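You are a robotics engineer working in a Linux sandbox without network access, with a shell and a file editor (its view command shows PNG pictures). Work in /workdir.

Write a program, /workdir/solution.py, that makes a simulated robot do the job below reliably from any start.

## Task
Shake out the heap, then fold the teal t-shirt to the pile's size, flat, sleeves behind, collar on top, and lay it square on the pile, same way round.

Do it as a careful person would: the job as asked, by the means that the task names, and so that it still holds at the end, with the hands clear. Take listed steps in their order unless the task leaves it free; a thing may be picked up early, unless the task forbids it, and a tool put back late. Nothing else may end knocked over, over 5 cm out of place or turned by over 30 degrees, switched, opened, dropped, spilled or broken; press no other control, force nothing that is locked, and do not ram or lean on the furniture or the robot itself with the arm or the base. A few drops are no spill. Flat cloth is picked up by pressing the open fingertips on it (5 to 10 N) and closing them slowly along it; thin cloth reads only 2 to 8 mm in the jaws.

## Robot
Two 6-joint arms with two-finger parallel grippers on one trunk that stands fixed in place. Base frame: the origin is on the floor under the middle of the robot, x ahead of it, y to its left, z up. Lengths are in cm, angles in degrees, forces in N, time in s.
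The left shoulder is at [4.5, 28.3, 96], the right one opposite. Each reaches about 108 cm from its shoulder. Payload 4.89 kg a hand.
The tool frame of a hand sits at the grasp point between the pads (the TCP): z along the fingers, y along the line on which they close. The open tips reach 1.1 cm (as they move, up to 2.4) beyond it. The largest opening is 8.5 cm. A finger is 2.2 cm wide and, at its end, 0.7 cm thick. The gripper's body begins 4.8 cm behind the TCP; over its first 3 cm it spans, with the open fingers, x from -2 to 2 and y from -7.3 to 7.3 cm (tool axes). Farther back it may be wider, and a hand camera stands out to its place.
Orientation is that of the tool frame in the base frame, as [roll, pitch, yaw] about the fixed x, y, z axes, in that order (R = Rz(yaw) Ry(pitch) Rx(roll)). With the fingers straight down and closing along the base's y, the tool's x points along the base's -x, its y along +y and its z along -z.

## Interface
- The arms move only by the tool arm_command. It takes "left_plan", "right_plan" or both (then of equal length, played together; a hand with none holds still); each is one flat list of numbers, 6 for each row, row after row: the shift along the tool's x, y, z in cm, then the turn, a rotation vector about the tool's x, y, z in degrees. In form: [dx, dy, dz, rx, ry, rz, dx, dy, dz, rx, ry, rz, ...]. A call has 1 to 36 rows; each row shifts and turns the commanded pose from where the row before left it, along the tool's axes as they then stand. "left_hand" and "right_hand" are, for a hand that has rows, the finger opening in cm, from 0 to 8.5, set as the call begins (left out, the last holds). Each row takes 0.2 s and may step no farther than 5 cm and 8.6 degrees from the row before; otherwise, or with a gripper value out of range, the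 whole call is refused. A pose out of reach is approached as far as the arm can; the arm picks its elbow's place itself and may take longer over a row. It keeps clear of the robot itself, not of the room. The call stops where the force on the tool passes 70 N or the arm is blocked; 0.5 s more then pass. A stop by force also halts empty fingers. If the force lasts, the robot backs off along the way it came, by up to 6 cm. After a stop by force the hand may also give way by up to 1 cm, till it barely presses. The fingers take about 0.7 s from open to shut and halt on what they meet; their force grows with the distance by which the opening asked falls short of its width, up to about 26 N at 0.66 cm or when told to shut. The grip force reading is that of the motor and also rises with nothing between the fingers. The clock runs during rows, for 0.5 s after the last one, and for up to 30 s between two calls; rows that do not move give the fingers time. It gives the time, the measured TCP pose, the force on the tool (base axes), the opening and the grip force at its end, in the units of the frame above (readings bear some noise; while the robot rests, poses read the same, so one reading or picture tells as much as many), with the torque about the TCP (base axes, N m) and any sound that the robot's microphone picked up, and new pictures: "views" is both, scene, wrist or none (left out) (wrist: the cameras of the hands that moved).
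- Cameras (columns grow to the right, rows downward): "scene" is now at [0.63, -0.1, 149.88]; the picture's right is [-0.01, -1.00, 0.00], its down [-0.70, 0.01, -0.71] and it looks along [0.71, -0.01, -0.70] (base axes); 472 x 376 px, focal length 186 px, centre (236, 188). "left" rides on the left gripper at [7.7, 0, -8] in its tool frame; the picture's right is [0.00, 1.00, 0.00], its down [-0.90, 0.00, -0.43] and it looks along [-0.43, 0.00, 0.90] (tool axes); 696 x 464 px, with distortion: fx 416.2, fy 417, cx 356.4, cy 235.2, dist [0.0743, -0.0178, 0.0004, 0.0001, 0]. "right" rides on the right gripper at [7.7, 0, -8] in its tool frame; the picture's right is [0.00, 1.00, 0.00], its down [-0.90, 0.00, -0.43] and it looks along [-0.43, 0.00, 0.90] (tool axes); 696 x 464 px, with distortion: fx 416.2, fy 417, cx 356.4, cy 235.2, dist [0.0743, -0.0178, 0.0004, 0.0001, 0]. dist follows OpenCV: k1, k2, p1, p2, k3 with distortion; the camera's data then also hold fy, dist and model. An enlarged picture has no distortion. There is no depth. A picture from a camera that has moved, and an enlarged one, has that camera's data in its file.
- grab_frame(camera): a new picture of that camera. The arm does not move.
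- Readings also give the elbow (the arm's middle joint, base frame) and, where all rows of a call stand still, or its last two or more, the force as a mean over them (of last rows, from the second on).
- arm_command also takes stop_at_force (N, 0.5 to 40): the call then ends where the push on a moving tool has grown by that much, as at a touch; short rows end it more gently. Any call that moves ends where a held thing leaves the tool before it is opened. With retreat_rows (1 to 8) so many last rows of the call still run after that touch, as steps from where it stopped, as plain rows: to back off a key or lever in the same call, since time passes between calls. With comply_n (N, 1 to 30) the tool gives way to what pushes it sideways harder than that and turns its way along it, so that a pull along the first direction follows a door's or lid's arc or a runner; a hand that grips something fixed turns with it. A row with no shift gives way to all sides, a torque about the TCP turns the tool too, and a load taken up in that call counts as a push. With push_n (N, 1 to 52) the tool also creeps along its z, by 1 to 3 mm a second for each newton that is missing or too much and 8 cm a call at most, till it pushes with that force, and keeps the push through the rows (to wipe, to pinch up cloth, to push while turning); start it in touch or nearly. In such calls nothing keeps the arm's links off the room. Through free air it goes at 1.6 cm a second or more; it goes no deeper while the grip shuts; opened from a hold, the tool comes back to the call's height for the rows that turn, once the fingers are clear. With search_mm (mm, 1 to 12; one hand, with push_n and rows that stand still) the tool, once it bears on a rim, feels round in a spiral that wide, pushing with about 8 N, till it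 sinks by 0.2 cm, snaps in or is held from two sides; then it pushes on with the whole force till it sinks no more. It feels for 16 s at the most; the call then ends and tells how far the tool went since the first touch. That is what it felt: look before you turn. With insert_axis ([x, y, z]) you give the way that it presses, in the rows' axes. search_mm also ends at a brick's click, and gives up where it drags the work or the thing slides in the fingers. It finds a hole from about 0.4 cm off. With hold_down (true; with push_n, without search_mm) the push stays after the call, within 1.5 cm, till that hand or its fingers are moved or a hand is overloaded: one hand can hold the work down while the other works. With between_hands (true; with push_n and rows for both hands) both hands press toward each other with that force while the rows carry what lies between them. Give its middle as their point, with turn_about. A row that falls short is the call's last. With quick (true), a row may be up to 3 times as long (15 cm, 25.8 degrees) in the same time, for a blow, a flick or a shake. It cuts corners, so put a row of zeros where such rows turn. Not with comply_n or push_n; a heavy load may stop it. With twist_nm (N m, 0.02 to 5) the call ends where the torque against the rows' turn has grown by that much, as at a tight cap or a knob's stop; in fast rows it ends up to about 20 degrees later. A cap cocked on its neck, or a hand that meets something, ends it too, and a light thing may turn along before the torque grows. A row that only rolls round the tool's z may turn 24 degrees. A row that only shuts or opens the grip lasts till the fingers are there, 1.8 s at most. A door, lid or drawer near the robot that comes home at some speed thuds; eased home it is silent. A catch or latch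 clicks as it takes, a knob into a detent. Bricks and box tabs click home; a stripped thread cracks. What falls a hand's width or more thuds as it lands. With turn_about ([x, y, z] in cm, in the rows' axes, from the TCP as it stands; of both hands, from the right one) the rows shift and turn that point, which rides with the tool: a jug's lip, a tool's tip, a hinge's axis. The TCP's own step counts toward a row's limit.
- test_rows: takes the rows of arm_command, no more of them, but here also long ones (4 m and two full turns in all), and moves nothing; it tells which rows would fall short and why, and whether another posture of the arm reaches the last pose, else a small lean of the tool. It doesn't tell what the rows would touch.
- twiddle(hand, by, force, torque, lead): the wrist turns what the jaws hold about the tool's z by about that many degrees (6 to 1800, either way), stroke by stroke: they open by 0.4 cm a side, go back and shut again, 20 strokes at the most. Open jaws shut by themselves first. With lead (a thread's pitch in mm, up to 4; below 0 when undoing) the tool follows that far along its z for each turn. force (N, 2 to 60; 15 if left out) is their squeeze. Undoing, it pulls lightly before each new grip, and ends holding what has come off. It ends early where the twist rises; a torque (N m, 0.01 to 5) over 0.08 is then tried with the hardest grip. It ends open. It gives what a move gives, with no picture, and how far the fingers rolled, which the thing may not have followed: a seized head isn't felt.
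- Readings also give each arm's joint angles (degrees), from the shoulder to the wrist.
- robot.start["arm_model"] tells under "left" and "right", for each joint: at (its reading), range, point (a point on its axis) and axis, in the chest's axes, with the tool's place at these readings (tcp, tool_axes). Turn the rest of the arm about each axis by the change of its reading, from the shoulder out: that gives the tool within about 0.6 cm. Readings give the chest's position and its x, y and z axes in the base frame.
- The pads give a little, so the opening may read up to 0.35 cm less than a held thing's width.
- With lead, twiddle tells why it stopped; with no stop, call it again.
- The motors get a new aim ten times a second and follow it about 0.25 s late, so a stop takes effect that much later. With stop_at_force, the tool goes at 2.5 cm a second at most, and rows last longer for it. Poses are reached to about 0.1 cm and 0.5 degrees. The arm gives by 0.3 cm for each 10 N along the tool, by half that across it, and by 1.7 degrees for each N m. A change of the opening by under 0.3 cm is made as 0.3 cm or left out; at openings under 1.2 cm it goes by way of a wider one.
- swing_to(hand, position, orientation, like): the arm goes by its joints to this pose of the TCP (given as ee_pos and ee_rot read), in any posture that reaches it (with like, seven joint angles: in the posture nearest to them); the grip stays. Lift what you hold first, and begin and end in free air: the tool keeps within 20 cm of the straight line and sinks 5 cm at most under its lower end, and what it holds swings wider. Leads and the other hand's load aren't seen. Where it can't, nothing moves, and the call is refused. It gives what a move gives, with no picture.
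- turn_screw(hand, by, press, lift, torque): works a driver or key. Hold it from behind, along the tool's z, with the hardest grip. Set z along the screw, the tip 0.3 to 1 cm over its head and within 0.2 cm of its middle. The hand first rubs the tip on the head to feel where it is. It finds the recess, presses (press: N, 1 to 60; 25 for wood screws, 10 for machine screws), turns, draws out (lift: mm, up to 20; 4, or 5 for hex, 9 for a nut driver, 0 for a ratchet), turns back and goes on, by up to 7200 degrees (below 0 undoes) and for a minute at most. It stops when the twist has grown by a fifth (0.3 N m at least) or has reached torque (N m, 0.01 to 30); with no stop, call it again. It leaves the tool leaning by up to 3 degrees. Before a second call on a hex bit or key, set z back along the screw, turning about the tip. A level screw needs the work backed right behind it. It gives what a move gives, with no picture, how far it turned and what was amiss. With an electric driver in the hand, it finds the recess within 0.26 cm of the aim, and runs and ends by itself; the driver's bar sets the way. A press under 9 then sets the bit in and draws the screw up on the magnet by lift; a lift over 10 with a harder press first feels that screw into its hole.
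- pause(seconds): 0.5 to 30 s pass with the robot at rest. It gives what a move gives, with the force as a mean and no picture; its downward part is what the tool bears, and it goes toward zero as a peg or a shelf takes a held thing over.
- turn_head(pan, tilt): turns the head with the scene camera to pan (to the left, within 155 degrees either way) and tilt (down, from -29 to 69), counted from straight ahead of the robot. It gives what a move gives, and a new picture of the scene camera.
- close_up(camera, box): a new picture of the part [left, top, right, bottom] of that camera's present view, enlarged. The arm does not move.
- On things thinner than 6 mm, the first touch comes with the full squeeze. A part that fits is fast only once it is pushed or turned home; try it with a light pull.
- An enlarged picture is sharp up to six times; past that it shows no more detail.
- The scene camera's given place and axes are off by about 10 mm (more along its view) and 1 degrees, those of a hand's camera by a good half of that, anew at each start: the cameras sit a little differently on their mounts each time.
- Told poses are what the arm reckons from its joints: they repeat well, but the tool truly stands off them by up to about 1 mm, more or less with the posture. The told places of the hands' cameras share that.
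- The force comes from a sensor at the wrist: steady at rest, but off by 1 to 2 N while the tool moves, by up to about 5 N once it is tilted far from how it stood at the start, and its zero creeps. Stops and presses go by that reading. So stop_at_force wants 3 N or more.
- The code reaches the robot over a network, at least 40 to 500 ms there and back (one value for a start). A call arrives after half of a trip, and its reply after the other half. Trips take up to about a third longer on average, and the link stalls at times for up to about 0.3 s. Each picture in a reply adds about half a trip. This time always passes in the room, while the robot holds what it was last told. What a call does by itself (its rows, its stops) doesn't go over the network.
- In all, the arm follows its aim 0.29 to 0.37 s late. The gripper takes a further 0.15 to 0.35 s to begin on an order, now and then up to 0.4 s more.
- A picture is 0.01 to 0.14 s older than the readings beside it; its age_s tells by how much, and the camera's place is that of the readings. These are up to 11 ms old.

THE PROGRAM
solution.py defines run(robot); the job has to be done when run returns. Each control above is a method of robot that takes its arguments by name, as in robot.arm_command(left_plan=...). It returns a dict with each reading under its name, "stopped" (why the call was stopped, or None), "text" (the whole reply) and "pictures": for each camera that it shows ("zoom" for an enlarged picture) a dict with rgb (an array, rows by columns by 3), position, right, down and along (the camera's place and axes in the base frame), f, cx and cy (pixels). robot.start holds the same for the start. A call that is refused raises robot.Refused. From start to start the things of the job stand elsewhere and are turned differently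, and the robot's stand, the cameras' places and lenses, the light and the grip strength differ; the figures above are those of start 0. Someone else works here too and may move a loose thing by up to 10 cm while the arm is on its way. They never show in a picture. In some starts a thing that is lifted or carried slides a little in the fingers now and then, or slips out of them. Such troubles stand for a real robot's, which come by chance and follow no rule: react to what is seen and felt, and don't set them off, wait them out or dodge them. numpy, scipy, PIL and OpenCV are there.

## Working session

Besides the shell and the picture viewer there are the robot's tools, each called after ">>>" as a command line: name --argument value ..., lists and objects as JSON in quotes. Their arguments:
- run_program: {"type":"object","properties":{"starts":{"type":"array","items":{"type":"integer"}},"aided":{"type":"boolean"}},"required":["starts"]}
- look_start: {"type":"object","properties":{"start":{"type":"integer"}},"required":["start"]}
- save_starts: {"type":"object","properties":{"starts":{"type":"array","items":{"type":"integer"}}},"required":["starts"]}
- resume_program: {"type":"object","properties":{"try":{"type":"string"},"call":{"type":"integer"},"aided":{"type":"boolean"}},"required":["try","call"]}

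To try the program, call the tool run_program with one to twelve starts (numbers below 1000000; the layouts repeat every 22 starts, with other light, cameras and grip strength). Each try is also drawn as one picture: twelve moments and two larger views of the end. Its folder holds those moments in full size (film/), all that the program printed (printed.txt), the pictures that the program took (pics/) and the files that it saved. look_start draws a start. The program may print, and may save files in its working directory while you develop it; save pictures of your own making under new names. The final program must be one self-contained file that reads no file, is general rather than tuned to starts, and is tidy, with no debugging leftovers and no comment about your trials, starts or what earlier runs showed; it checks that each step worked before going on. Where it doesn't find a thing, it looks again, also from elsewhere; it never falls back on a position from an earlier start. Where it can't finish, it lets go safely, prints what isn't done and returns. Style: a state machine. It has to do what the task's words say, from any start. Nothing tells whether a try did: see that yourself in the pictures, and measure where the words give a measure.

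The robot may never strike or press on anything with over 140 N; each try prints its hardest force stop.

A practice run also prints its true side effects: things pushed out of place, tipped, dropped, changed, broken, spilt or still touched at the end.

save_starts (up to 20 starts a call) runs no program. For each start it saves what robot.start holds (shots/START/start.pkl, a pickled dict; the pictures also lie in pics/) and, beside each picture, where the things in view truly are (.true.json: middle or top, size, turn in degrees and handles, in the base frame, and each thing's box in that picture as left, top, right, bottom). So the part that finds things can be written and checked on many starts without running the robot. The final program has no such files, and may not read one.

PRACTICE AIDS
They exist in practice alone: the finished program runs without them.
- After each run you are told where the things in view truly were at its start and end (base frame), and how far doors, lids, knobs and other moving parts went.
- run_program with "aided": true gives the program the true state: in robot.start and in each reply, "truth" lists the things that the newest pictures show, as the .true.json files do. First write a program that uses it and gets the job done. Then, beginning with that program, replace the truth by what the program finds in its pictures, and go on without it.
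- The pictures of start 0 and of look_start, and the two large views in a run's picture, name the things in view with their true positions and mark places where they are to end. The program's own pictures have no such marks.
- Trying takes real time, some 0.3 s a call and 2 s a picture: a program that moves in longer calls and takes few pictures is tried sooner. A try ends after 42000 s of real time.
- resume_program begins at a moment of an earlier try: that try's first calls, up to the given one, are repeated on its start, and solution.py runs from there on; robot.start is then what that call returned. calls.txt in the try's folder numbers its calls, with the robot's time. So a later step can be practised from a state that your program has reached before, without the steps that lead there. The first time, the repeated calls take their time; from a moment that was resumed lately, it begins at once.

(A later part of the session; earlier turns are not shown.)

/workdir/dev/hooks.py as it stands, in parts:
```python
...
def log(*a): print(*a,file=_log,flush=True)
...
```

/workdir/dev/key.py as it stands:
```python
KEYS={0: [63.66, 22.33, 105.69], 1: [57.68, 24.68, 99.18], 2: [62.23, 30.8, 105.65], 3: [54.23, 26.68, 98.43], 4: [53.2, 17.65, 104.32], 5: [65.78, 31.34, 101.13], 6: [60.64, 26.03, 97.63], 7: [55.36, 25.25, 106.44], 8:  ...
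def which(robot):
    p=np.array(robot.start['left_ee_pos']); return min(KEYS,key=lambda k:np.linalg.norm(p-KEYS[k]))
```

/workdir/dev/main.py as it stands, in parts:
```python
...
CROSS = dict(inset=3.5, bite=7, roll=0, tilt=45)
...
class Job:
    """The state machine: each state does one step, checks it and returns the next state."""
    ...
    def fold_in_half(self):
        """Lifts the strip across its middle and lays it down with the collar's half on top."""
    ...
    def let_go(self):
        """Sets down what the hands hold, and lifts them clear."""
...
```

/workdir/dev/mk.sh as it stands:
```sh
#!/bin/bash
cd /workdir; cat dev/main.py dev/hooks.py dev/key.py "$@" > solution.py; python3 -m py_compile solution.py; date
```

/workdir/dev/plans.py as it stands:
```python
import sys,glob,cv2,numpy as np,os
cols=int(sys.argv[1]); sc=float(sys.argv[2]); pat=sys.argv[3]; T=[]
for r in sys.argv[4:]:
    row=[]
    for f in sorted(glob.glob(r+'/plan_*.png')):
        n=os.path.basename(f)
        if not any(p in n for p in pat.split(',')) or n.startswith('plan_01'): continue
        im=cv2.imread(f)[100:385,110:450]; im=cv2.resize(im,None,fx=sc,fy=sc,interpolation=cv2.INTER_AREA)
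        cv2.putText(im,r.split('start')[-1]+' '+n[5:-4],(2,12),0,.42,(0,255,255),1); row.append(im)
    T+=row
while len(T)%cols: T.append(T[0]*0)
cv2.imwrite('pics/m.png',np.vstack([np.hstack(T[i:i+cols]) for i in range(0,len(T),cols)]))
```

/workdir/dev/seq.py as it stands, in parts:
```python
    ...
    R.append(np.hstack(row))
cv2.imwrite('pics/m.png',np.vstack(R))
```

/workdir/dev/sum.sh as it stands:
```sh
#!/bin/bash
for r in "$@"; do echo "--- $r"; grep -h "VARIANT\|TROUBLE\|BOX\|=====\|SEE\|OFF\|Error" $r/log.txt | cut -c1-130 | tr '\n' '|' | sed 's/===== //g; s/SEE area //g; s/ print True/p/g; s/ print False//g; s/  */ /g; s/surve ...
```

```bash
cd /workdir; for r in 0 1 2; do grep -A30 "#####" runs/018_start$r/log.txt | grep -v "grab_frame\|PILE\|BOX" | cut -c1-200 | head -24; done
```

```text
##### {'inset': 5, 'bite': 7.5, 'roll': 0, 'tilt': 45}
[15] t=15.2 real=1 l:[  75.6   10.6  127.9 -171.5   24.8    3.8] w8.52 f[-0.3, -0.2, -0.1] r:[ 75.6 -29.  128.  156.9  23.   -9.9] w8.52 f[-1.2, 0.4, -0.6] 
===== fold_in_half
[16] t=17.8 real=2 l:[ 80.4  17.   92.5 -89.9   0.  -20.2] w7.52 f[0.5, 0.6, -0.3] r:[80.4  8.2 92.6 89.8 -0.1 20.1] w7.52 f[0.8, 0.1, 0.2] 
[17] t=19.2 real=1 l:[ 80.4  17.1  84.9 -90.    0.1 -20.2] w7.52 f[-0.1, 0.1, 0.9] r:[80.5  8.1 84.9 90.   0.4 20.1] w7.52 f[0.7, -0.5, 0.7] 
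[18] t=22.8 real=2 l:[ 89.3  12.3 106.8 -90.5   9.9 -20. ] w7.52 f[-0.1, 0.5, 0.3] r:[ 89.4   3.5 106.8  90.2  14.5  21.8] w7.52 f[-0.1, 0.0, 0.1] 
[19] t=27.1 real=3 l:[ 70.   12.5  86.6 -89.8  45.2 -19.6] w7.52 f[0.1, -0.6, 0.4] r:[70.1  3.5 86.5 89.8 44.9 19.9] w7.52 f[0.0, -0.2, 0.7] 
[20] t=29.3 real=1 l:[ 62.   12.5  96.4 -90.2  44.5 -19.9] w7.52 f[0.5, -0.3, 0.6] r:[62.   3.5 96.5 90.  45.3 20. ] w7.52 f[-0.7, -0.2, 0.0] 
[21] t=31.3 real=1 l:[ 53.9  36.2 116.4   0.1   0.2  -0.3] w7.52 f[-0.6, 0.5, 0.0] 
##### {'inset': 5, 'bite': 7.5, 'roll': 20, 'tilt': 45}
[22] t=34.0 real=2 l:[  75.5   10.5  128.  -171.4   24.7    3.6] w8.52 f[-0.9, 0.4, -0.3] r:[ 75.8 -28.9 128.1 157.3  23.1  -9.9] w8.52 f[-0.9, 0.2, 0.0] 
===== fold_in_half
[23] t=36.8 real=2 l:[ 80.4  17.1  92.5 -90.   -0.  -20. ] w7.52 f[0.0, 0.4, 0.5] r:[80.5  8.3 92.6 89.7  0.  20.3] w7.52 f[0.6, 0.1, 0.4] 
[24] t=38.1 real=1 l:[ 80.4  17.1  84.8 -90.1   0.1 -20. ] w7.52 f[0.2, 0.5, 0.6] r:[80.4  8.1 84.9 90.3 -0.1 19.9] w7.52 f[0.6, -0.1, 0.6] 
[25] t=41.7 real=2 l:[ 89.4  12.5 106.8 -90.    9.8 -40. ] w7.52 f[0.3, 0.3, 1.4] r:[ 89.4   3.4 106.8  90.1  10.1  40.2] w7.52 f[1.5, -0.3, 0.3] 
[26] t=47.0 real=3 l:[ 70.   12.5  86.6 -90.   45.3 -19.8] w7.52 f[0.0, 0.2, 0.8] r:[69.9  3.5 86.5 89.8 44.8 19.6] w7.52 f[-0.4, -0.5, 0.5] 
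[27] t=49.3 real=2 l:[ 62.1  12.5  96.5 -89.8  44.8 -19.7] w7.52 f[0.7, 0.1, 0.1] r:[62.   3.5 96.6 90.2 45.  20.2] w7.52 f[-0.9, 0.0, 0.1] 
[28] t=51.3 real=1 l:[ 54.   36.1 116.4  -0.2   0.1  -0.4] w7.52 f[-0.7, 0.4, -0.8] 
##### {'inset': 3.5, 'bite': 7.5, 'roll': 0, 'tilt': 45}
[15] t=20.2 real=1 l:[  75.5   10.6  127.9 -171.5   24.4    3.8] w8.52 f[0.2, -0.1, 0.9] r:[ 75.7 -29.1 127.9 156.9  23.1  -9.8] w8.52 f[0.5, -0.5, 0.4] 
===== fold_in_half
[16] t=23.2 real=2 l:[ 80.7  18.5  92.6 -90.    0.1 -14. ] w7.51 f[0.5, -0.5, -0.2] r:[80.7  6.7 92.6 90.1  0.1 14.2] w7.51 f[-0.2, 0.1, 0.3] 
[17] t=24.8 real=1 l:[ 80.7  18.5  84.9 -90.1   0.1 -14.1] w7.51 f[0.9, -0.2, 0.3] r:[80.7  6.6 85.  89.6  0.1 14.2] w7.51 f[-0.9, 0.3, 0.4] 
[18] t=28.7 real=2 l:[ 89.2  14.  106.6 -90.   10.  -14.2] w7.51 f[0.8, 0.1, 0.3] r:[ 89.2   2.1 106.5  90.4  15.4  15.8] w7.51 f[0.2, 1.1, 0.2] 
[19] t=33.2 real=3 l:[ 70.1  14.   86.4 -90.2  44.9 -13.8] w7.51 f[0.7, 0.3, 0.7] r:[70.3  2.1 86.5 90.  45.  14. ] w7.51 f[0.7, 1.7, -0.5] 
[20] t=35.7 real=1 l:[ 62.1  14.   96.5 -90.   45.  -14.2] w7.51 f[0.5, -0.1, 0.9] r:[62.1  2.  96.5 90.  45.  14. ] w7.51 f[-0.1, 1.5, -0.5] 
[21] t=38.0 real=1 l:[ 53.9  35.9 116.6   0.3   0.2  -0.1] w7.51 f[-0.4, -0.5, -0.1] 
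##### {'inset': 3.5, 'bite': 7.5, 'roll': 20, 'tilt': 45}
[22] t=41.0 real=2 l:[  75.5   10.6  127.9 -171.7   24.5    3.9] w8.52 f[0.1, -0.4, 0.3] r:[ 75.6 -29.1 128.  157.   23.   -9.8] w8.52 f[0.3, -0.1, 0.8] 
===== fold_in_half
[23] t=43.9 real=2 l:[ 80.8  18.5  92.5 -90.    0.1 -14. ] w7.51 f[0.8, -0.2, 0.2] r:[80.8  6.6 92.5 89.9  0.2 13.9] w7.51 f[0.3, 0.3, -0.1] 
[24] t=45.6 real=1 l:[ 80.7  18.6  84.9 -90.    0.1 -14. ] w7.51 f[0.5, -0.6, -0.2] r:[80.7  6.6 84.9 89.9 -0.1 14.3] w7.51 f[0.3, 0.0, 0.7] 
[25] t=49.4 real=2 l:[ 89.2  14.  106.6 -90.2   9.9 -34.3] w7.51 f[1.2, -0.5, -0.4] r:[ 89.3   2.  106.5  89.9   9.8  33.8] w7.51 f[-1.5, 2.1, -0.3] 
[26] t=53.8 real=3 l:[ 70.1  14.   86.5 -89.8  45.3 -13.7] w7.51 f[1.0, 0.2, 0.8] r:[70.2  2.1 86.4 90.2 45.5 14.2] w7.51 f[0.8, 1.3, 0.3] 
[27] t=56.3 real=1 l:[ 62.2  14.   96.4 -90.2  44.5 -14.2] w7.51 f[0.5, 0.5, 0.5] r:[62.2  2.  96.5 90.2 44.7 13.9] w7.51 f[0.3, 1.1, -0.5] 
[28] t=58.5 real=1 l:[ 53.9  35.9 116.7   0.1   0.2   0.1] w7.51 f[-0.3, -0.1, -0.6] 
##### {'inset': 2, 'bite': 7.5, 'roll': 0, 'tilt': 45}
[15] t=20.0 real=1 l:[  75.5   10.7  128.  -171.4   24.8    3.8] w8.51 f[0.7, 0.0, -0.1] r:[ 75.6 -29.  128.  156.9  23.3  -9.8] w8.51 f[0.1, -1.0, -0.5] 
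===== fold_in_half
[16] t=22.9 real=2 l:[ 80.4  20.   92.5 -90.1  -0.2 -10.1] w7.52 f[0.2, -0.3, -0.7] r:[80.4  5.2 92.6 90.1 -0.3 10.2] w7.52 f[-0.2, -0.3, -0.1] 
[17] t=24.5 real=1 l:[ 80.6  20.1  85.  -90.2  -0.2 -10.2] w7.52 f[0.6, 0.3, 0.0] r:[80.6  5.1 84.9 90.2  0.3  9.8] w7.52 f[-0.2, -0.3, 0.6] 
[18] t=28.4 real=2 l:[ 89.2  15.5 106.8 -89.9  10.   -9.8] w7.52 f[0.7, 0.1, -0.2] r:[ 89.3   0.4 106.8  89.7  16.6  12.3] w7.52 f[-0.4, -0.7, -0.1] 
[19] t=32.8 real=3 l:[ 70.1  15.5  86.5 -90.   45.1 -10. ] w7.52 f[1.6, 0.5, 0.0] r:[70.   0.5 86.6 90.1 45.1 10.1] w7.52 f[-0.7, -1.7, -0.4] 
[20] t=35.2 real=1 l:[ 62.1  15.5  96.6 -90.   45.  -10. ] w7.52 f[2.0, 0.8, 0.8] r:[62.1  0.5 96.6 90.2 45.  10. ] w7.52 f[-1.0, -1.4, -0.6] 
[21] t=37.5 real=1 l:[ 53.8  35.9 116.7   0.3   0.3   0. ] w7.52 f[-0.1, 0.1, -0.5] 
##### {'inset': 2, 'bite': 7.5, 'roll': 20, 'tilt': 45}
[22] t=40.5 real=2 l:[  75.5   10.6  127.8 -171.8   24.6    3.7] w8.51 f[1.0, 0.2, -0.2] r:[ 75.6 -29.1 128.  156.6  22.9  -9.8] w8.51 f[-0.1, -1.0, -0.8] 
===== fold_in_half
[23] t=43.3 real=2 l:[ 80.5  20.1  92.5 -89.9  -0.2 -10. ] w7.52 f[0.4, 0.0, -0.7] r:[80.4  5.1 92.5 89.9 -0.2  9.8] w7.52 f[0.2, 0.1, -0.3] 
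[24] t=44.9 real=1 l:[ 80.5  20.1  85.  -89.9  -0.1 -10. ] w7.52 f[0.9, 0.2, -0.6] r:[80.6  5.1 85.  90.1  0.3 10.3] w7.52 f[-0.5, 0.1, 0.5] 
[25] t=48.8 real=2 l:[ 89.3  15.5 106.8 -89.8  10.2 -29.8] w7.52 f[1.1, 0.2, -0.3] r:[ 89.3   0.5 106.7  90.    9.9  29.6] w7.52 f[-1.0, -0.7, 0.6] 
[26] t=53.2 real=3 l:[ 70.1  15.6  86.5 -90.1  45.1 -10.6] w7.52 f[1.6, 0.4, -0.3] r:[70.1  0.6 86.6 90.  45.1 10.6] w7.52 f[-0.8, -2.2, -0.1] 
[27] t=55.6 real=1 l:[ 62.   15.4  96.6 -89.8  45.   -9.7] w7.52 f[1.8, 0.7, -0.2] r:[62.1  0.6 96.5 89.8 44.9  9.4] w7.52 f[-0.6, -1.9, -1.1] 
[28] t=58.0 real=2 l:[ 54.   35.9 116.6  -0.1  -0.1   0.1] w7.52 f[-0.3, 0.1, -0.6] 
```

```bash
cd /workdir; cat > dev/v4.py <<'E'
def run(robot):
    global ON_TABLE
    ON_TABLE=True
    i=which(robot)
    CROSS.update(inset=(2,3.5,5)[i%3],bite=(7.5,4.5)[i//3%2],roll=(0,20)[i//6%2],tilt=45)
    log('VARIANT',CROSS)
    job=Job(robot); state=job.survey
    nxt=dict(fold_left_side=job.fold_right_side,fold_right_side=job.fold_in_half)
    while state and (job.arms.last['t']<165 or not state.__name__.startswith(('shake','lay_by')) and job.arms.last['t']<330):
        try: state=state()
        except Trouble as e:
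            if 'did not fold' in str(e):
                state=nxt[state.__name__]; continue
            if state.__name__.startswith(('fold','insp')): break
            try: job.let_go()
            except Trouble: return
            state=job.look
E
dev/mk.sh dev/v4.py
```

```text
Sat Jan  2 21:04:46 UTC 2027
```

>>> run_program --starts '[22,23,24,25,26,27,28,29,30,31,32,33]' --aided true

```text
start 22: the program ran to its end; ended at 206 s after 84 calls; force stops 0; side effects: none; picture: runs/019_start22/film.png
truly, at the start (base frame, cm): small teal t-shirt middle [73.5, 2.5, 76.2], its own corners (two of the hem, then the upper outer ends) [[67.4, 2.1, 73.1], [70.9, 1.5, 73.2], [76.9, -6.7, 73.1], [68.4, 10.0, 73.1]], the middle of its top edge [83.2, 0.7, 73.2], 21% lying open; folded small t-shirt middle [87.8, -32.7, 76.1], turned -66.0 degrees; folded small t-shirt middle [87.5, -32.6, 74.0], turned -68.0 degrees; narrow chimney middle [70.0, -70.5, 76.5], turned -90.0 degrees
truly, at the end (base frame, cm): small teal t-shirt middle [69.1, 6.2, 73.6], its own corners (two of the hem, then the upper outer ends) [[62.5, -20.7, 74.6], [78.5, -6.2, 73.1], [79.3, 25.6, 73.4], [81.8, 4.3, 74.3]], the middle of its top edge [65.4, 24.1, 73.6], 59% lying open

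start 23: the program ran to its end; ended at 200 s after 95 calls; force stops 0; side effects: none; picture: runs/019_start23/film.png
truly, at the start (base frame, cm): small teal t-shirt middle [73.5, 2.5, 76.2], its own corners (two of the hem, then the upper outer ends) [[67.4, 2.1, 73.1], [70.9, 1.5, 73.2], [76.9, -6.7, 73.1], [68.4, 10.0, 73.1]], the middle of its top edge [83.2, 0.7, 73.2], 21% lying open; folded small t-shirt middle [90.4, -28.5, 76.1], turned -109.0 degrees; folded small t-shirt middle [90.2, -27.9, 74.0], turned -112.0 degrees
truly, at the end (base frame, cm): small teal t-shirt middle [76.9, 8.5, 74.6], its own corners (two of the hem, then the upper outer ends) [[85.4, 16.3, 73.2], [83.6, 1.7, 73.8], [81.0, 8.3, 73.8], [80.4, 10.3, 73.5]], the middle of its top edge [88.6, 7.6, 73.2], 31% lying open

start 24: the program ran to its end; ended at 183 s after 94 calls; force stops 0; side effects: none; picture: runs/019_start24/film.png
truly, at the start (base frame, cm): small teal t-shirt middle [73.5, 2.5, 76.2], its own corners (two of the hem, then the upper outer ends) [[67.3, 2.1, 73.1], [70.9, 1.6, 73.2], [76.9, -6.7, 73.1], [68.4, 10.0, 73.1]], the middle of its top edge [83.2, 0.8, 73.2], 21% lying open; folded small t-shirt middle [80.4, -31.3, 76.1], turned -72.0 degrees; folded small t-shirt middle [80.2, -30.7, 74.0], turned -75.0 degrees
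truly, at the end (base frame, cm): small teal t-shirt middle [77.1, 8.0, 74.5], its own corners (two of the hem, then the upper outer ends) [[83.5, 15.3, 73.4], [84.2, 1.2, 73.6], [82.2, 7.6, 73.5], [83.1, 11.1, 74.0]], the middle of its top edge [88.9, 6.0, 73.2], 33% lying open

start 25: the program ran to its end; ended at 182 s after 97 calls; force stops 0; side effects: none; picture: runs/019_start25/film.png
truly, at the start (base frame, cm): small teal t-shirt middle [73.5, 2.5, 76.2], its own corners (two of the hem, then the upper outer ends) [[67.4, 2.1, 73.1], [70.9, 1.5, 73.2], [76.9, -6.7, 73.1], [68.4, 10.0, 73.1]], the middle of its top edge [83.2, 0.7, 73.2], 21% lying open; folded small t-shirt middle [77.6, -40.1, 76.1], turned -88.0 degrees; folded small t-shirt middle [77.4, -39.7, 74.0], turned -91.0 degrees
truly, at the end (base frame, cm): small teal t-shirt middle [77.0, 7.7, 74.6], its own corners (two of the hem, then the upper outer ends) [[84.9, 15.3, 73.2], [84.1, 0.9, 74.0], [81.3, 6.3, 73.6], [81.2, 8.5, 74.0]], the middle of its top edge [88.9, 7.0, 73.2], 32% lying open

start 26: the program ran to its end; ended at 199 s after 97 calls; force stops 0; side effects: none; picture: runs/019_start26/film.png
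truly, at the start (base frame, cm): small teal t-shirt middle [73.5, 2.5, 76.2], its own corners (two of the hem, then the upper outer ends) [[67.4, 2.1, 73.1], [70.9, 1.5, 73.2], [76.9, -6.7, 73.1], [68.4, 10.0, 73.1]], the middle of its top edge [83.2, 0.7, 73.2], 21% lying open; folded small t-shirt middle [82.7, -25.4, 76.1], turned -83.0 degrees; folded small t-shirt middle [82.7, -24.6, 74.0], turned -85.0 degrees; narrow chimney middle [70.0, -70.5, 76.5], turned -90.0 degrees
truly, at the end (base frame, cm): small teal t-shirt middle [77.1, 7.9, 74.7], its own corners (two of the hem, then the upper outer ends) [[81.1, 8.7, 73.5], [83.7, 6.6, 73.8], [82.9, 9.3, 73.6], [81.1, 10.7, 73.9]], the middle of its top edge [88.9, 6.6, 73.2], 31% lying open

start 27: the program ran to its end; ended at 188 s after 99 calls; force stops 0; side effects: none; picture: runs/019_start27/film.png
truly, at the start (base frame, cm): small teal t-shirt middle [73.5, 2.5, 76.2], its own corners (two of the hem, then the upper outer ends) [[67.3, 2.1, 73.1], [70.9, 1.6, 73.2], [76.9, -6.7, 73.1], [68.4, 10.0, 73.1]], the middle of its top edge [83.2, 0.8, 73.2], 21% lying open; folded small t-shirt middle [86.1, -32.7, 76.1], turned -108.0 degrees; folded small t-shirt middle [85.9, -32.2, 74.0], turned -111.0 degrees
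truly, at the end (base frame, cm): small teal t-shirt middle [77.2, 7.8, 74.8], its own corners (two of the hem, then the upper outer ends) [[85.1, 12.6, 73.5], [84.4, 4.3, 73.4], [78.5, 6.0, 73.5], [79.1, 9.6, 73.5]], the middle of its top edge [88.5, 6.4, 73.2], 28% lying open

start 28: the program ran to its end; ended at 200 s after 98 calls; force stops 0; side effects: none; picture: runs/019_start28/film.png
truly, at the start (base frame, cm): small teal t-shirt middle [73.5, 2.5, 76.2], its own corners (two of the hem, then the upper outer ends) [[67.4, 2.1, 73.1], [70.9, 1.5, 73.2], [76.9, -6.7, 73.1], [68.4, 10.0, 73.1]], the middle of its top edge [83.2, 0.7, 73.2], 21% lying open; folded small t-shirt middle [81.4, -38.6, 76.1], turned -113.0 degrees; folded small t-shirt middle [81.2, -37.7, 74.0], turned -116.0 degrees
truly, at the end (base frame, cm): small teal t-shirt middle [74.0, 7.4, 74.5], its own corners (two of the hem, then the upper outer ends) [[80.8, 13.6, 73.4], [79.7, -0.5, 74.3], [80.4, 8.2, 73.7], [78.4, 8.7, 73.5]], the middle of its top edge [85.5, 5.1, 73.2], 32% lying open

start 29: the program ran to its end; ended at 169 s after 84 calls; force stops 0; side effects: none; picture: runs/019_start29/film.png
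truly, at the start (base frame, cm): small teal t-shirt middle [73.5, 2.5, 76.2], its own corners (two of the hem, then the upper outer ends) [[67.4, 2.1, 73.1], [70.9, 1.5, 73.2], [76.9, -6.7, 73.1], [68.4, 10.0, 73.1]], the middle of its top edge [83.2, 0.7, 73.2], 21% lying open; folded small t-shirt middle [80.0, -27.6, 76.1], turned -112.0 degrees; folded small t-shirt middle [79.8, -26.8, 74.0], turned -114.0 degrees
truly, at the end (base frame, cm): small teal t-shirt middle [67.8, 12.5, 73.7], its own corners (two of the hem, then the upper outer ends) [[83.3, -0.1, 73.2], [59.8, -13.7, 73.3], [80.2, 9.6, 74.5], [76.2, 29.8, 73.1]], the middle of its top edge [64.4, 30.0, 75.0], 57% lying open

start 30: the program ran to its end; ended at 172 s after 98 calls; force stops 0; side effects: none; picture: runs/019_start30/film.png
truly, at the start (base frame, cm): small teal t-shirt middle [73.5, 2.5, 76.2], its own corners (two of the hem, then the upper outer ends) [[67.4, 2.1, 73.1], [70.9, 1.5, 73.2], [76.9, -6.7, 73.1], [68.4, 10.0, 73.1]], the middle of its top edge [83.2, 0.7, 73.2], 21% lying open; folded small t-shirt middle [85.6, -36.2, 76.1], turned -71.0 degrees; folded small t-shirt middle [85.4, -35.6, 74.0], turned -74.0 degrees
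truly, at the end (base frame, cm): small teal t-shirt middle [77.0, 8.0, 74.6], its own corners (two of the hem, then the upper outer ends) [[84.4, 11.7, 73.7], [82.6, 2.6, 73.5], [83.1, 9.0, 73.7], [82.2, 8.1, 74.4]], the middle of its top edge [88.8, 7.3, 73.2], 31% lying open

start 31: the program ran to its end; ended at 149 s after 75 calls; force stops 0; side effects: child tee is still touched; picture: runs/019_start31/film.png
truly, at the start (base frame, cm): small teal t-shirt middle [73.5, 2.5, 76.2], its own corners (two of the hem, then the upper outer ends) [[67.3, 2.1, 73.1], [70.9, 1.6, 73.2], [76.9, -6.7, 73.1], [68.4, 10.0, 73.1]], the middle of its top edge [83.2, 0.8, 73.2], 21% lying open; folded small t-shirt middle [86.0, -31.2, 76.1], turned -79.0 degrees; folded small t-shirt middle [86.0, -30.2, 74.0], turned -82.0 degrees
truly, at the end (base frame, cm): small teal t-shirt middle [79.0, 19.8, 77.6], its own corners (two of the hem, then the upper outer ends) [[71.3, 18.9, 73.3], [69.3, 21.7, 76.0], [89.6, 25.5, 73.5], [84.8, 23.8, 78.4]], the middle of its top edge [79.9, 17.9, 87.1], 20% lying open; folded small t-shirt middle [86.0, -31.2, 76.1], turned -79.0 degrees

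start 32: the program ran to its end; ended at 178 s after 95 calls; force stops 0; side effects: none; picture: runs/019_start32/film.png
truly, at the start (base frame, cm): small teal t-shirt middle [73.5, 2.5, 76.2], its own corners (two of the hem, then the upper outer ends) [[67.4, 2.1, 73.1], [70.9, 1.5, 73.2], [76.9, -6.7, 73.1], [68.4, 10.0, 73.1]], the middle of its top edge [83.2, 0.7, 73.2], 21% lying open; folded small t-shirt middle [82.4, -38.3, 76.1], turned -94.0 degrees; folded small t-shirt middle [82.3, -38.4, 74.0], turned -97.0 degrees
truly, at the end (base frame, cm): small teal t-shirt middle [77.1, 7.8, 74.6], its own corners (two of the hem, then the upper outer ends) [[86.3, 12.3, 74.2], [83.5, 2.5, 74.0], [83.6, 8.4, 74.7], [82.3, 9.6, 73.8]], the middle of its top edge [88.3, 7.1, 73.2], 31% lying open

start 33: the program ran to its end; ended at 176 s after 93 calls; force stops 0; side effects: none; picture: runs/019_start33/film.png
truly, at the start (base frame, cm): small teal t-shirt middle [73.5, 2.5, 76.2], its own corners (two of the hem, then the upper outer ends) [[67.4, 2.1, 73.1], [70.9, 1.5, 73.2], [76.9, -6.7, 73.1], [68.4, 10.0, 73.1]], the middle of its top edge [83.2, 0.7, 73.2], 21% lying open; folded small t-shirt middle [83.0, -40.9, 76.1], turned -98.0 degrees; folded small t-shirt middle [82.8, -41.1, 74.0], turned -101.0 degrees
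truly, at the end (base frame, cm): small teal t-shirt middle [77.1, 8.4, 74.8], its own corners (two of the hem, then the upper outer ends) [[84.0, 13.8, 73.2], [80.9, 5.0, 73.6], [82.2, 9.2, 74.3], [82.2, 10.8, 73.3]], the middle of its top edge [88.7, 6.6, 73.2], 30% lying open
```

```bash
cd /workdir; dev/sum.sh runs/019_start*; cat > dev/pk.py <<'E'
import sys,glob,cv2,numpy as np,os,re
# packet close-ups: pk.py cols runs...
cols=int(sys.argv[1]); T=[]
for r in sys.argv[2:]:
    for f in sorted(glob.glob(r+'/plan_*insp*.png')):
        im=cv2.imread(f); r_,g,b=[im[...,i].astype(float) for i in (2,1,0)]
        m=((g-r_>0.22*g+3)&(b-r_>0.12*g)&(b<1.15*g)).astype(np.uint8); n,l,st,c=cv2.connectedComponentsWithStats(m); k=1+np.argmax(st[1:,4])
        im=cv2.getRectSubPix(im,(170,170),tuple(map(float,c[k]))); im=cv2.resize(im,None,fx=2,fy=2,interpolation=cv2.INTER_CUBIC)
        v=[l for l in open(r+'/log.txt') if 'VARIANT' in l]
        cv2.putText(im,r.split('start')[-1]+' '+(re.sub(r"[{}':]|VARIANT",'',v[0].strip()) if v else ''),(2,14),0,.42,(0,255,255),1); T.append(im)
while len(T)%cols: T.append(T[0]*0)
cv2.imwrite('pics/m.png',np.vstack([np.hstack(T[i:i+cols]) for i in range(0,len(T),cols)]))
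E
python3 dev/pk.py 3 runs/019_start*; grep -h TRUTH runs/019_start*/log.txt | cut -c1-330
```

```text
--- runs/019_start22
VARIANT {'inset': 2, 'bite': 7.5, 'roll': 0, 'tilt': 45}|look|306p|shake_out|look|482|shake_out|look|504|shake_out|look|861|
--- runs/019_start23
VARIANT {'inset': 3.5, 'bite': 4.5, 'roll': 0, 'tilt': 45}|look|300p|shake_out|look|981p|lay_by_shoulders|look|1350p|fold_left_side|1062p|BOX [105.2 13.8] -1.9 [-44.1 -22.1] [-0.4 9.4]|fold_right_side|775p|BOX [82.8 14.2] -2.4 [-21.7 -9.6] [21.7 9.6]|fold_in_half|BOX [78. 8.] 0 [-16.7 -4.2] [26.2 16.4]|inspect|OFF [-23. 31.1] 18.3|BOX [78.2 8.3] 0.0 [-11.5 -11.2] [11.5 11.2]|
--- runs/019_start24
VARIANT {'inset': 3.5, 'bite': 4.5, 'roll': 0, 'tilt': 45}|look|302p|shake_out|look|1024p|lay_by_shoulders|look|1323p|fold_left_side|1068p|BOX [105.2 14.5] 4.2 [-43.8 -20. ] [-0.6 9.8]|fold_right_side|787p|BOX [82.8 12.7] 4.2 [-21.3 -10. ] [21.3 10. ]|fold_in_half|BOX [78. 8.] 0 [-16.9 -6.7] [26.4 15.8]|inspect|OFF [10.2 37.9] -18.3|BOX [78.1 7.9] 0.0 [-11.8 -12.1] [11.8 12.1]|
--- runs/019_start25
VARIANT {'inset': 3.5, 'bite': 4.5, 'roll': 0, 'tilt': 45}|look|298p|shake_out|look|912p|lay_by_shoulders|look|1340p|fold_left_side|1048p|BOX [105.7 13.8] -1.7 [-44.2 -21.8] [-0.8 9.3]|fold_right_side|770p|BOX [83.1 13.9] -1.7 [-21.6 -9.4] [21.6 9.4]|fold_in_half|BOX [78. 8.] 0 [-16.3 -4. ] [26.4 15.6]|inspect|OFF [ 3.2 48. ] -2.6|BOX [78.5 8.1] 0.0 [-12. -10.9] [12. 10.9]|
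--- runs/019_start26
VARIANT {'inset': 3.5, 'bite': 7.5, 'roll': 20, 'tilt': 45}|look|305p|shake_out|look|1050p|lay_by_shoulders|look|1378p|fold_left_side|1087p|BOX [104.1 13.3] -1.4 [-44.1 -22. ] [-0.1 9.7]|fold_right_side|795p|BOX [81.6 13.5] -1.4 [-21.6 -9.8] [21.6 9.8]|fold_in_half|BOX [78. 8.] 0 [-17.9 -4.3] [25. 15.5]|inspect|OFF [ 0.7 33.3] -8.6|BOX [78.6 7.8] -0.5 [-11.9 -10.9] [11.9 10.9]|
--- runs/019_start27
VARIANT {'inset': 2, 'bite': 7.5, 'roll': 20, 'tilt': 45}|look|301p|shake_out|look|994p|lay_by_shoulders|look|1355p|fold_left_side|1078p|BOX [105. 15.2] 2.0 [-43.8 -23.7] [-1.1 9.5]|fold_right_side|759p|BOX [82.5 13.9] 1.5 [-21.4 -9.6] [21.4 9.6]|fold_in_half|BOX [78. 8.] 0 [-17.1 -4.2] [26. 15.]|inspect|OFF [-18.5 36.4] 17.5|BOX [78.7 8. ] 0.0 [-11.4 -9.6] [11.4 9.6]|
--- runs/019_start28
VARIANT {'inset': 3.5, 'bite': 7.5, 'roll': 0, 'tilt': 45}|look|304p|shake_out|look|1014p|lay_by_shoulders|look|1352p|fold_left_side|1085p|BOX [105.7 13.6] -2.6 [-44.1 -21. ] [-0.6 9.8]|fold_right_side|790p|BOX [83.2 14.1] -3.1 [-21.6 -9.8] [21.6 9.8]|fold_in_half|BOX [78. 8.] 0 [-16.3 -4.6] [26.6 16.6]|inspect|OFF [-23.4 39.9] 15.7|BOX [75.1 7.4] -7.0 [-11.9 -11.2] [11.9 11.2]|
--- runs/019_start29
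VARIANT {'inset': 3.5, 'bite': 7.5, 'roll': 20, 'tilt': 45}|look|307p|shake_out|look|644|shake_out|look|779|shake_out|look|855|
--- runs/019_start30
VARIANT {'inset': 2, 'bite': 4.5, 'roll': 20, 'tilt': 45}|look|305p|shake_out|look|1044p|lay_by_shoulders|look|1364p|fold_left_side|1078p|BOX [104.2 12.9] -1.5 [-44.2 -20.3] [-0.2 9.5]|fold_right_side|781p|BOX [81.7 13.1] -1.5 [-21.5 -9.7] [21.5 9.7]|fold_in_half|BOX [78. 8.] 0 [-17.7 -4.6] [25.1 15.2]|inspect|OFF [ 7.9 44.1] -18.0|BOX [78.3 8.1] 1.5 [-11.9 -10.8] [11.9 10.8]|
--- runs/019_start31
VARIANT {'inset': 3.5, 'bite': 7.5, 'roll': 0, 'tilt': 45}|look|302p|shake_out|look|456|shake_out|look|717|shake_out|TROUBLE the right hand does not hold the cloth|let_go|TROUBLE stopped in row 7 (right hand): the held thing left the tool; the commanded pose is now the measured one|
--- runs/019_start32
VARIANT {'inset': 5, 'bite': 7.5, 'roll': 20, 'tilt': 45}|look|298p|shake_out|look|973p|lay_by_shoulders|look|1373p|fold_left_side|1087p|BOX [103.9 12.7] -1.4 [-43.9 -23.2] [-0.2 9.5]|fold_right_side|803p|BOX [81.5 12.9] -1.9 [-21.7 -9.9] [21.7 9.9]|fold_in_half|BOX [78. 8.] 0 [-18.1 -5.2] [25. 15.]|inspect|OFF [-7. 45.6] 3.3|BOX [77.9 7.7] 0.0 [-12. -10.9] [12. 10.9]|
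--- runs/019_start33
VARIANT {'inset': 5, 'bite': 7.5, 'roll': 20, 'tilt': 45}|look|306p|shake_out|look|1105p|lay_by_shoulders|look|1416p|fold_left_side|1111p|BOX [104.1 13.5] 1.3 [-43.6 -24.2] [-0.3 9.9]|fold_right_side|811p|BOX [82.3 12.6] 1.8 [-21.4 -10.2] [21.4 10.2]|fold_in_half|BOX [78. 8.] 0 [-17.3 -5.9] [25.8 14.7]|inspect|OFF [-11. 48.] 11.4|BOX [78.2 8.3] 4.0 [-11.6 -10.9] [11.6 10.9]|
TRUTH {'name': 'small teal t-shirt', 'centre': [76.9, 8.5, 74.6], 'corners': [[67.9, -1.0, 74.1], [87.3, -3.0, 73.4], [86.7, 19.3, 74.1], [67.4, 17.2, 75.5]], 'top_z': 77.0, 'own_corners': [[85.4, 16.3, 73.2], [83.6, 1.7, 73.8], [81.0, 8.3, 73.8], [80.4, 10.3, 73.5]], 'lies_open': 0.31, 'neck': [88.6, 7.6, 73.2]}
TRUTH {'name': 'small teal t-shirt', 'centre': [77.1, 8.0, 74.5], 'corners': [[66.9, -0.8, 74.7], [87.8, -3.9, 73.7], [86.8, 19.9, 74.0], [67.0, 16.7, 75.5]], 'top_z': 77.0, 'own_corners': [[83.5, 15.3, 73.4], [84.2, 1.2, 73.6], [82.2, 7.6, 73.5], [83.1, 11.1, 74.0]], 'lies_open': 0.33, 'neck': [88.9, 6.0, 73.2]}
TRUTH {'name': 'small teal t-shirt', 'centre': [77.0, 7.7, 74.6], 'corners': [[67.4, -1.2, 75.6], [88.5, -2.8, 73.6], [87.4, 17.8, 73.8], [67.8, 17.4, 75.2]], 'top_z': 77.1, 'own_corners': [[84.9, 15.3, 73.2], [84.1, 0.9, 74.0], [81.3, 6.3, 73.6], [81.2, 8.5, 74.0]], 'lies_open': 0.32, 'neck': [88.9, 7.0, 73.2]}
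TRUTH {'name': 'small teal t-shirt', 'centre': [77.1, 7.9, 74.7], 'corners': [[68.0, -1.2, 73.7], [88.5, -2.9, 74.6], [86.9, 18.2, 73.5], [67.5, 16.3, 74.5]], 'top_z': 77.0, 'own_corners': [[81.1, 8.7, 73.5], [83.7, 6.6, 73.8], [82.9, 9.3, 73.6], [81.1, 10.7, 73.9]], 'lies_open': 0.31, 'neck': [88.9, 6.6, 73.2]}
TRUTH {'name': 'small teal t-shirt', 'centre': [77.2, 7.8, 74.8], 'corners': [[68.5, -1.2, 74.5], [89.1, -1.1, 74.1], [87.6, 17.2, 74.0], [67.8, 17.2, 74.3]], 'top_z': 77.5, 'own_corners': [[85.1, 12.6, 73.5], [84.4, 4.3, 73.4], [78.5, 6.0, 73.5], [79.1, 9.6, 73.5]], 'lies_open': 0.28, 'neck': [88.5, 6.4, 73.2]}
TRUTH {'name': 'small teal t-shirt', 'centre': [74.0, 7.4, 74.5], 'corners': [[84.1, -4.7, 74.2], [84.8, 17.1, 73.6], [65.0, 16.5, 75.3], [62.8, -0.3, 73.7]], 'top_z': 76.7, 'own_corners': [[80.8, 13.6, 73.4], [79.7, -0.5, 74.3], [80.4, 8.2, 73.7], [78.4, 8.7, 73.5]], 'lies_open': 0.32, 'neck': [85.5, 5.1, 73.2]}
TRUTH {'name': 'small teal t-shirt', 'centre': [77.0, 8.0, 74.6], 'corners': [[68.2, -1.7, 74.4], [88.5, -2.3, 74.1], [86.9, 18.0, 74.5], [67.5, 16.9, 74.8]], 'top_z': 77.1, 'own_corners': [[84.4, 11.7, 73.7], [82.6, 2.6, 73.5], [83.1, 9.0, 73.7], [82.2, 8.1, 74.4]], 'lies_open': 0.31, 'neck': [88.8, 7.3, 73.2]}
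TRUTH {'name': 'small teal t-shirt', 'centre': [77.1, 7.8, 74.6], 'corners': [[66.8, -0.5, 74.5], [87.9, -2.8, 74.0], [87.0, 18.5, 73.8], [67.6, 16.5, 74.3]], 'top_z': 76.9, 'own_corners': [[86.3, 12.3, 74.2], [83.5, 2.5, 74.0], [83.6, 8.4, 74.7], [82.3, 9.6, 73.8]], 'lies_open': 0.31, 'neck': [88.3, 7.1, 73.2]}
TRUTH {'name': 'small teal t-shirt', 'centre': [77.1, 8.4, 74.8], 'corners': [[68.1, -1.4, 74.0], [88.2, -2.1, 73.3], [85.4, 19.4, 74.5], [67.3, 16.2, 75.0]], 'top_z': 77.7, 'own_corners': [[84.0, 13.8, 73.2], [80.9, 5.0, 73.6], [82.2, 9.2, 74.3], [82.2, 10.8, 73.3]], 'lies_open': 0.3, 'neck': [88.7, 6.6, 73.2]}
```

View /workdir/pics/m.png

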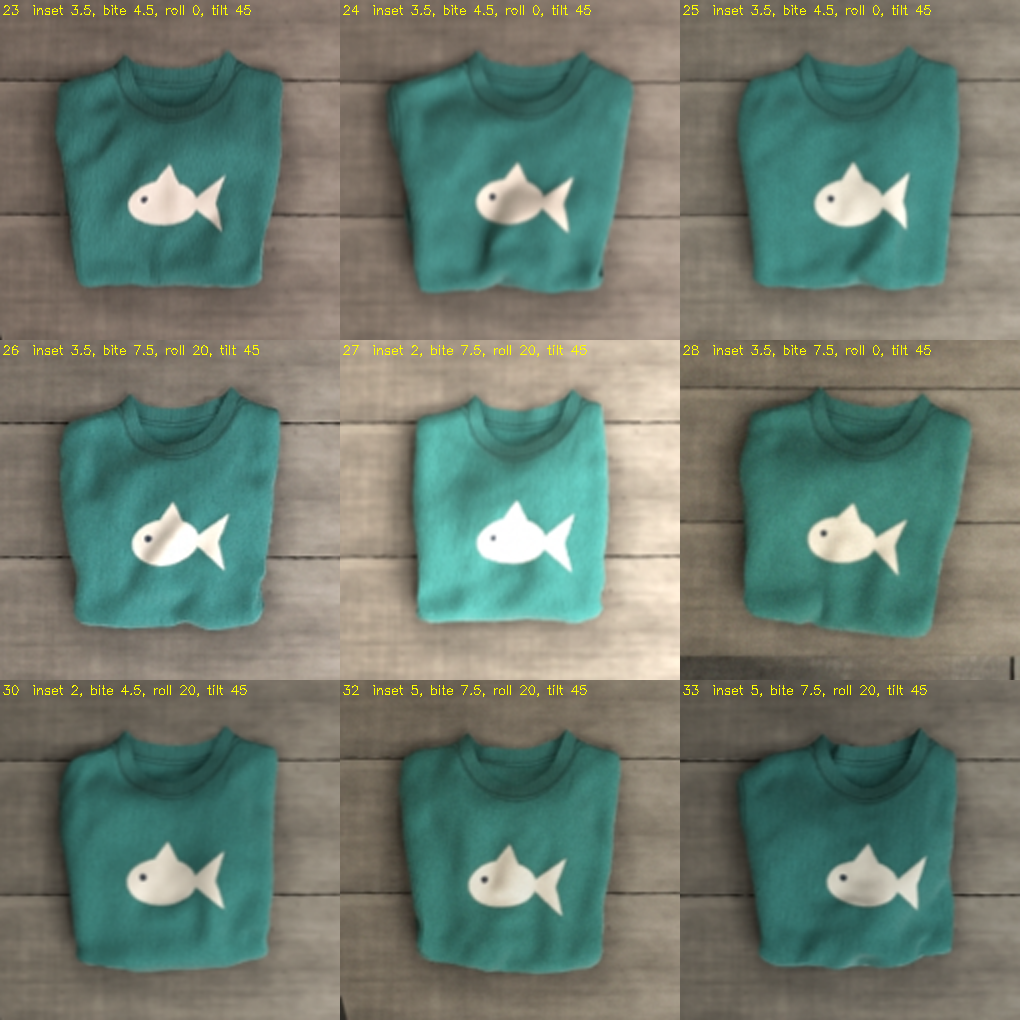

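```bash
cd /workdir; for r in 27 28; do awk '/===== fold_in_half/{p=1} p' runs/019_start$r/log.txt | cut -c1-250 | grep -v "^BOX\|^PILE\|TRUTH" | tail -14; done; python3 - <<'E'
import cv2,glob,numpy as np
R=[]
for r in ('019_start27','019_start28'):
    fs=sorted(glob.glob(f'runs/{r}/view_*fold_in_half.jpg'))
    ims=[cv2.resize(cv2.imread(f),(500,350)) for f in fs[:2]]
    f=sorted(glob.glob(f'runs/{r}/film/*'))
    print(f[-4:])
    im=cv2.imread(f'runs/{r}/film.png')[600:1000,60:600]
    ims.append(cv2.resize(im[130:235,150:300],(500,350),interpolation=cv2.INTER_CUBIC))
    R.append(np.hstack(ims))
cv2.imwrite('pics/m2.png',np.vstack(R))
E
python3 dev/plans.py 4 0.9 look runs/019_start{22,29,31}
```

```text
[88] t=166.5 real=22 l:[ 81.7  20.8  73.  -88.4   0.4 -10. ] w7.48 f[0.4, 0.3, 1.0] r:[82.   7.  73.1 91.5  0.  10. ] w7.48 f[0.2, -0.4, 1.0] 
[89] t=167.7 real=30 l:[ 81.7  20.7  72.7 -88.4   0.4 -10. ] w7.52 f[0.3, 0.9, 2.8] r:[82.   7.  72.8 91.5  0.  10. ] w7.48 f[0.2, -0.2, 1.4] 
[90] t=171.2 real=108 l:[ 81.7  20.8  73.6 -88.7   0.6  -9.9] w0.72 f[-0.7, 0.9, 5.9] r:[82.1  7.1 73.5 91.5  0.1 10.1] w0.76 f[-0.9, -0.9, 6.5] 
[91] t=174.8 real=133 l:[ 88.8  15.   94.2 -89.9   9.6 -30.2] w0.68 f[-0.7, -0.1, -0.6] r:[88.8  1.  94.1 90.2  9.6 29.7] w0.76 f[-0.9, 0.3, 0.9] 
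[92] close_up {'camera': 'scene', 'box': [150, 105, 350, 245]} {'own_corners': [[88.3, 12.1, 76.8], [88.5, 4.1, 76.9], [84.5, 5.5, 81.5], [86.0, 9.3, 82.1]], 'neck': [92.5, 6.8, 76.5], 'lies_open': 0.12, 'top_z': 97.6}
[93] t=179.3 real=142 l:[ 70.6  15.   75.1 -90.   45.1  -9.9] w0.68 f[-0.4, 0.8, -1.0] r:[70.6  1.1 75.2 89.8 44.9 10.2] w0.72 f[-2.2, 0.9, -0.3] 
[94] close_up {'camera': 'scene', 'box': [150, 105, 350, 245]} {'own_corners': [[85.4, 12.5, 73.5], [84.6, 4.2, 73.6], [78.8, 6.0, 73.5], [79.5, 9.5, 73.5]], 'neck': [88.9, 6.2, 73.2], 'lies_open': 0.27, 'top_z': 77.5}
[95] t=181.0 real=34 l:[ 70.6  15.   75.1 -90.   45.   -9.9] w2.0 f[-0.5, 0.7, -0.8] r:[70.6  1.1 75.1 89.8 45.1 10.2] w2.04 f[-2.1, 0.8, -0.2] 
[96] t=183.3 real=24 l:[ 62.4  15.   85.1 -89.9  45.   -9.8] w2.0 f[-0.4, 0.2, -0.8] r:[62.4  1.  85.1 90.  44.9  9.9] w2.04 f[-2.2, 1.2, -0.3] 
===== inspect
[97] t=185.3 real=1 l:[ 54.   36.1 105.2  -0.4   0.3  -0.3] w2.0 f[0.5, 0.2, -0.6] 
[98] t=187.5 real=1 r:[ 75.4   7.8 115.2 183.9  25.1   1.8] w8.48 f[-0.4, 0.8, -0.8] 
[99] grab_frame {'camera': 'right'} {'own_corners': [[85.1, 12.6, 73.5], [84.4, 4.3, 73.4], [78.5, 6.0, 73.5], [79.1, 9.6, 73.5]], 'neck': [88.5, 6.4, 73.2], 'lies_open': 0.28, 'top_z': 77.5}
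OFF [-18.5  36.4] 17.5
[87] t=175.3 real=29 l:[ 82.1  20.   73.  -92.8  -1.1 -15.8] w7.51 f[-1.7, 1.4, 1.4] r:[81.6  8.7 73.  86.6  0.9 16.1] w7.51 f[-0.2, 0.6, 0.4] 
[88] t=176.6 real=31 l:[ 82.1  20.   72.8 -92.9  -1.  -15.8] w7.57 f[-1.4, 1.6, 2.9] r:[81.6  8.8 72.7 86.6  1.  16.1] w7.57 f[-0.7, -1.8, 5.1] 
[89] t=182.6 real=211 l:[ 82.2  20.1  73.7 -93.2  -0.7 -15.8] w0.75 f[-2.4, 0.8, 7.5] r:[81.6  8.8 73.7 86.8  1.2 16.4] w0.81 f[-0.5, 2.2, 7.5] 
[90] t=186.3 real=97 l:[ 89.4  13.8  94.9 -90.1   9.5 -16. ] w0.75 f[-1.6, 1.0, -0.2] r:[89.5  2.3 94.8 90.2  9.5 15.7] w0.75 f[-1.1, 0.6, -1.1] 
[91] close_up {'camera': 'scene', 'box': [150, 105, 350, 245]} {'own_corners': [[89.2, 15.2, 77.6], [89.5, 2.7, 78.2], [89.1, 9.5, 80.8], [87.1, 9.6, 81.4]], 'neck': [92.8, 7.0, 75.6], 'lies_open': 0.12, 'top_z': 98.1}
[92] t=191.0 real=109 l:[ 70.1  13.7  75.1 -89.6  45.3 -15.8] w0.73 f[0.0, 1.0, 0.2] r:[70.1  2.3 75.1 89.8 45.1 15.9] w0.75 f[-0.8, -0.1, -0.2] 
[93] close_up {'camera': 'scene', 'box': [150, 105, 350, 245]} {'own_corners': [[83.1, 14.5, 73.6], [83.6, 0.6, 74.2], [83.4, 9.2, 73.7], [81.4, 9.5, 73.6]], 'neck': [88.8, 6.8, 73.2], 'lies_open': 0.3, 'top_z': 77.8}
[94] t=192.9 real=30 l:[ 70.1  13.7  75.1 -89.6  45.2 -15.8] w2.03 f[-0.4, 0.8, 0.4] r:[70.1  2.3 75.1 89.9 45.  15.9] w1.95 f[-0.9, 0.0, -0.2] 
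[95] t=195.2 real=29 l:[ 62.   13.8  85.2 -90.1  45.1 -16.2] w2.03 f[-0.5, 0.5, -0.8] r:[62.   2.2 85.1 89.9 45.  15.9] w1.95 f[-1.3, 0.0, -0.6] 
===== inspect
[96] t=197.3 real=1 l:[ 54.   36.  105.2   0.   -0.1  -0.1] w2.03 f[0.8, 0.5, 0.1] 
[97] t=199.7 real=1 r:[ 75.5   7.8 115.2 184.2  24.9   1.9] w8.53 f[-0.6, -0.1, -0.4] 
[98] grab_frame {'camera': 'right'} {'own_corners': [[80.8, 13.6, 73.4], [79.7, -0.5, 74.3], [80.4, 8.2, 73.7], [78.4, 8.7, 73.5]], 'neck': [85.5, 5.1, 73.2], 'lies_open': 0.32, 'top_z': 76.7}
OFF [-23.4  39.9] 15.7
['runs/019_start27/film/08_124s.png', 'runs/019_start27/film/09_140s.png', 'runs/019_start27/film/10_166s.png', 'runs/019_start27/film/11_188s.png']
['runs/019_start28/film/08_126s.png', 'runs/019_start28/film/09_152s.png', 'runs/019_start28/film/10_172s.png', 'runs/019_start28/film/11_200s.png']
```

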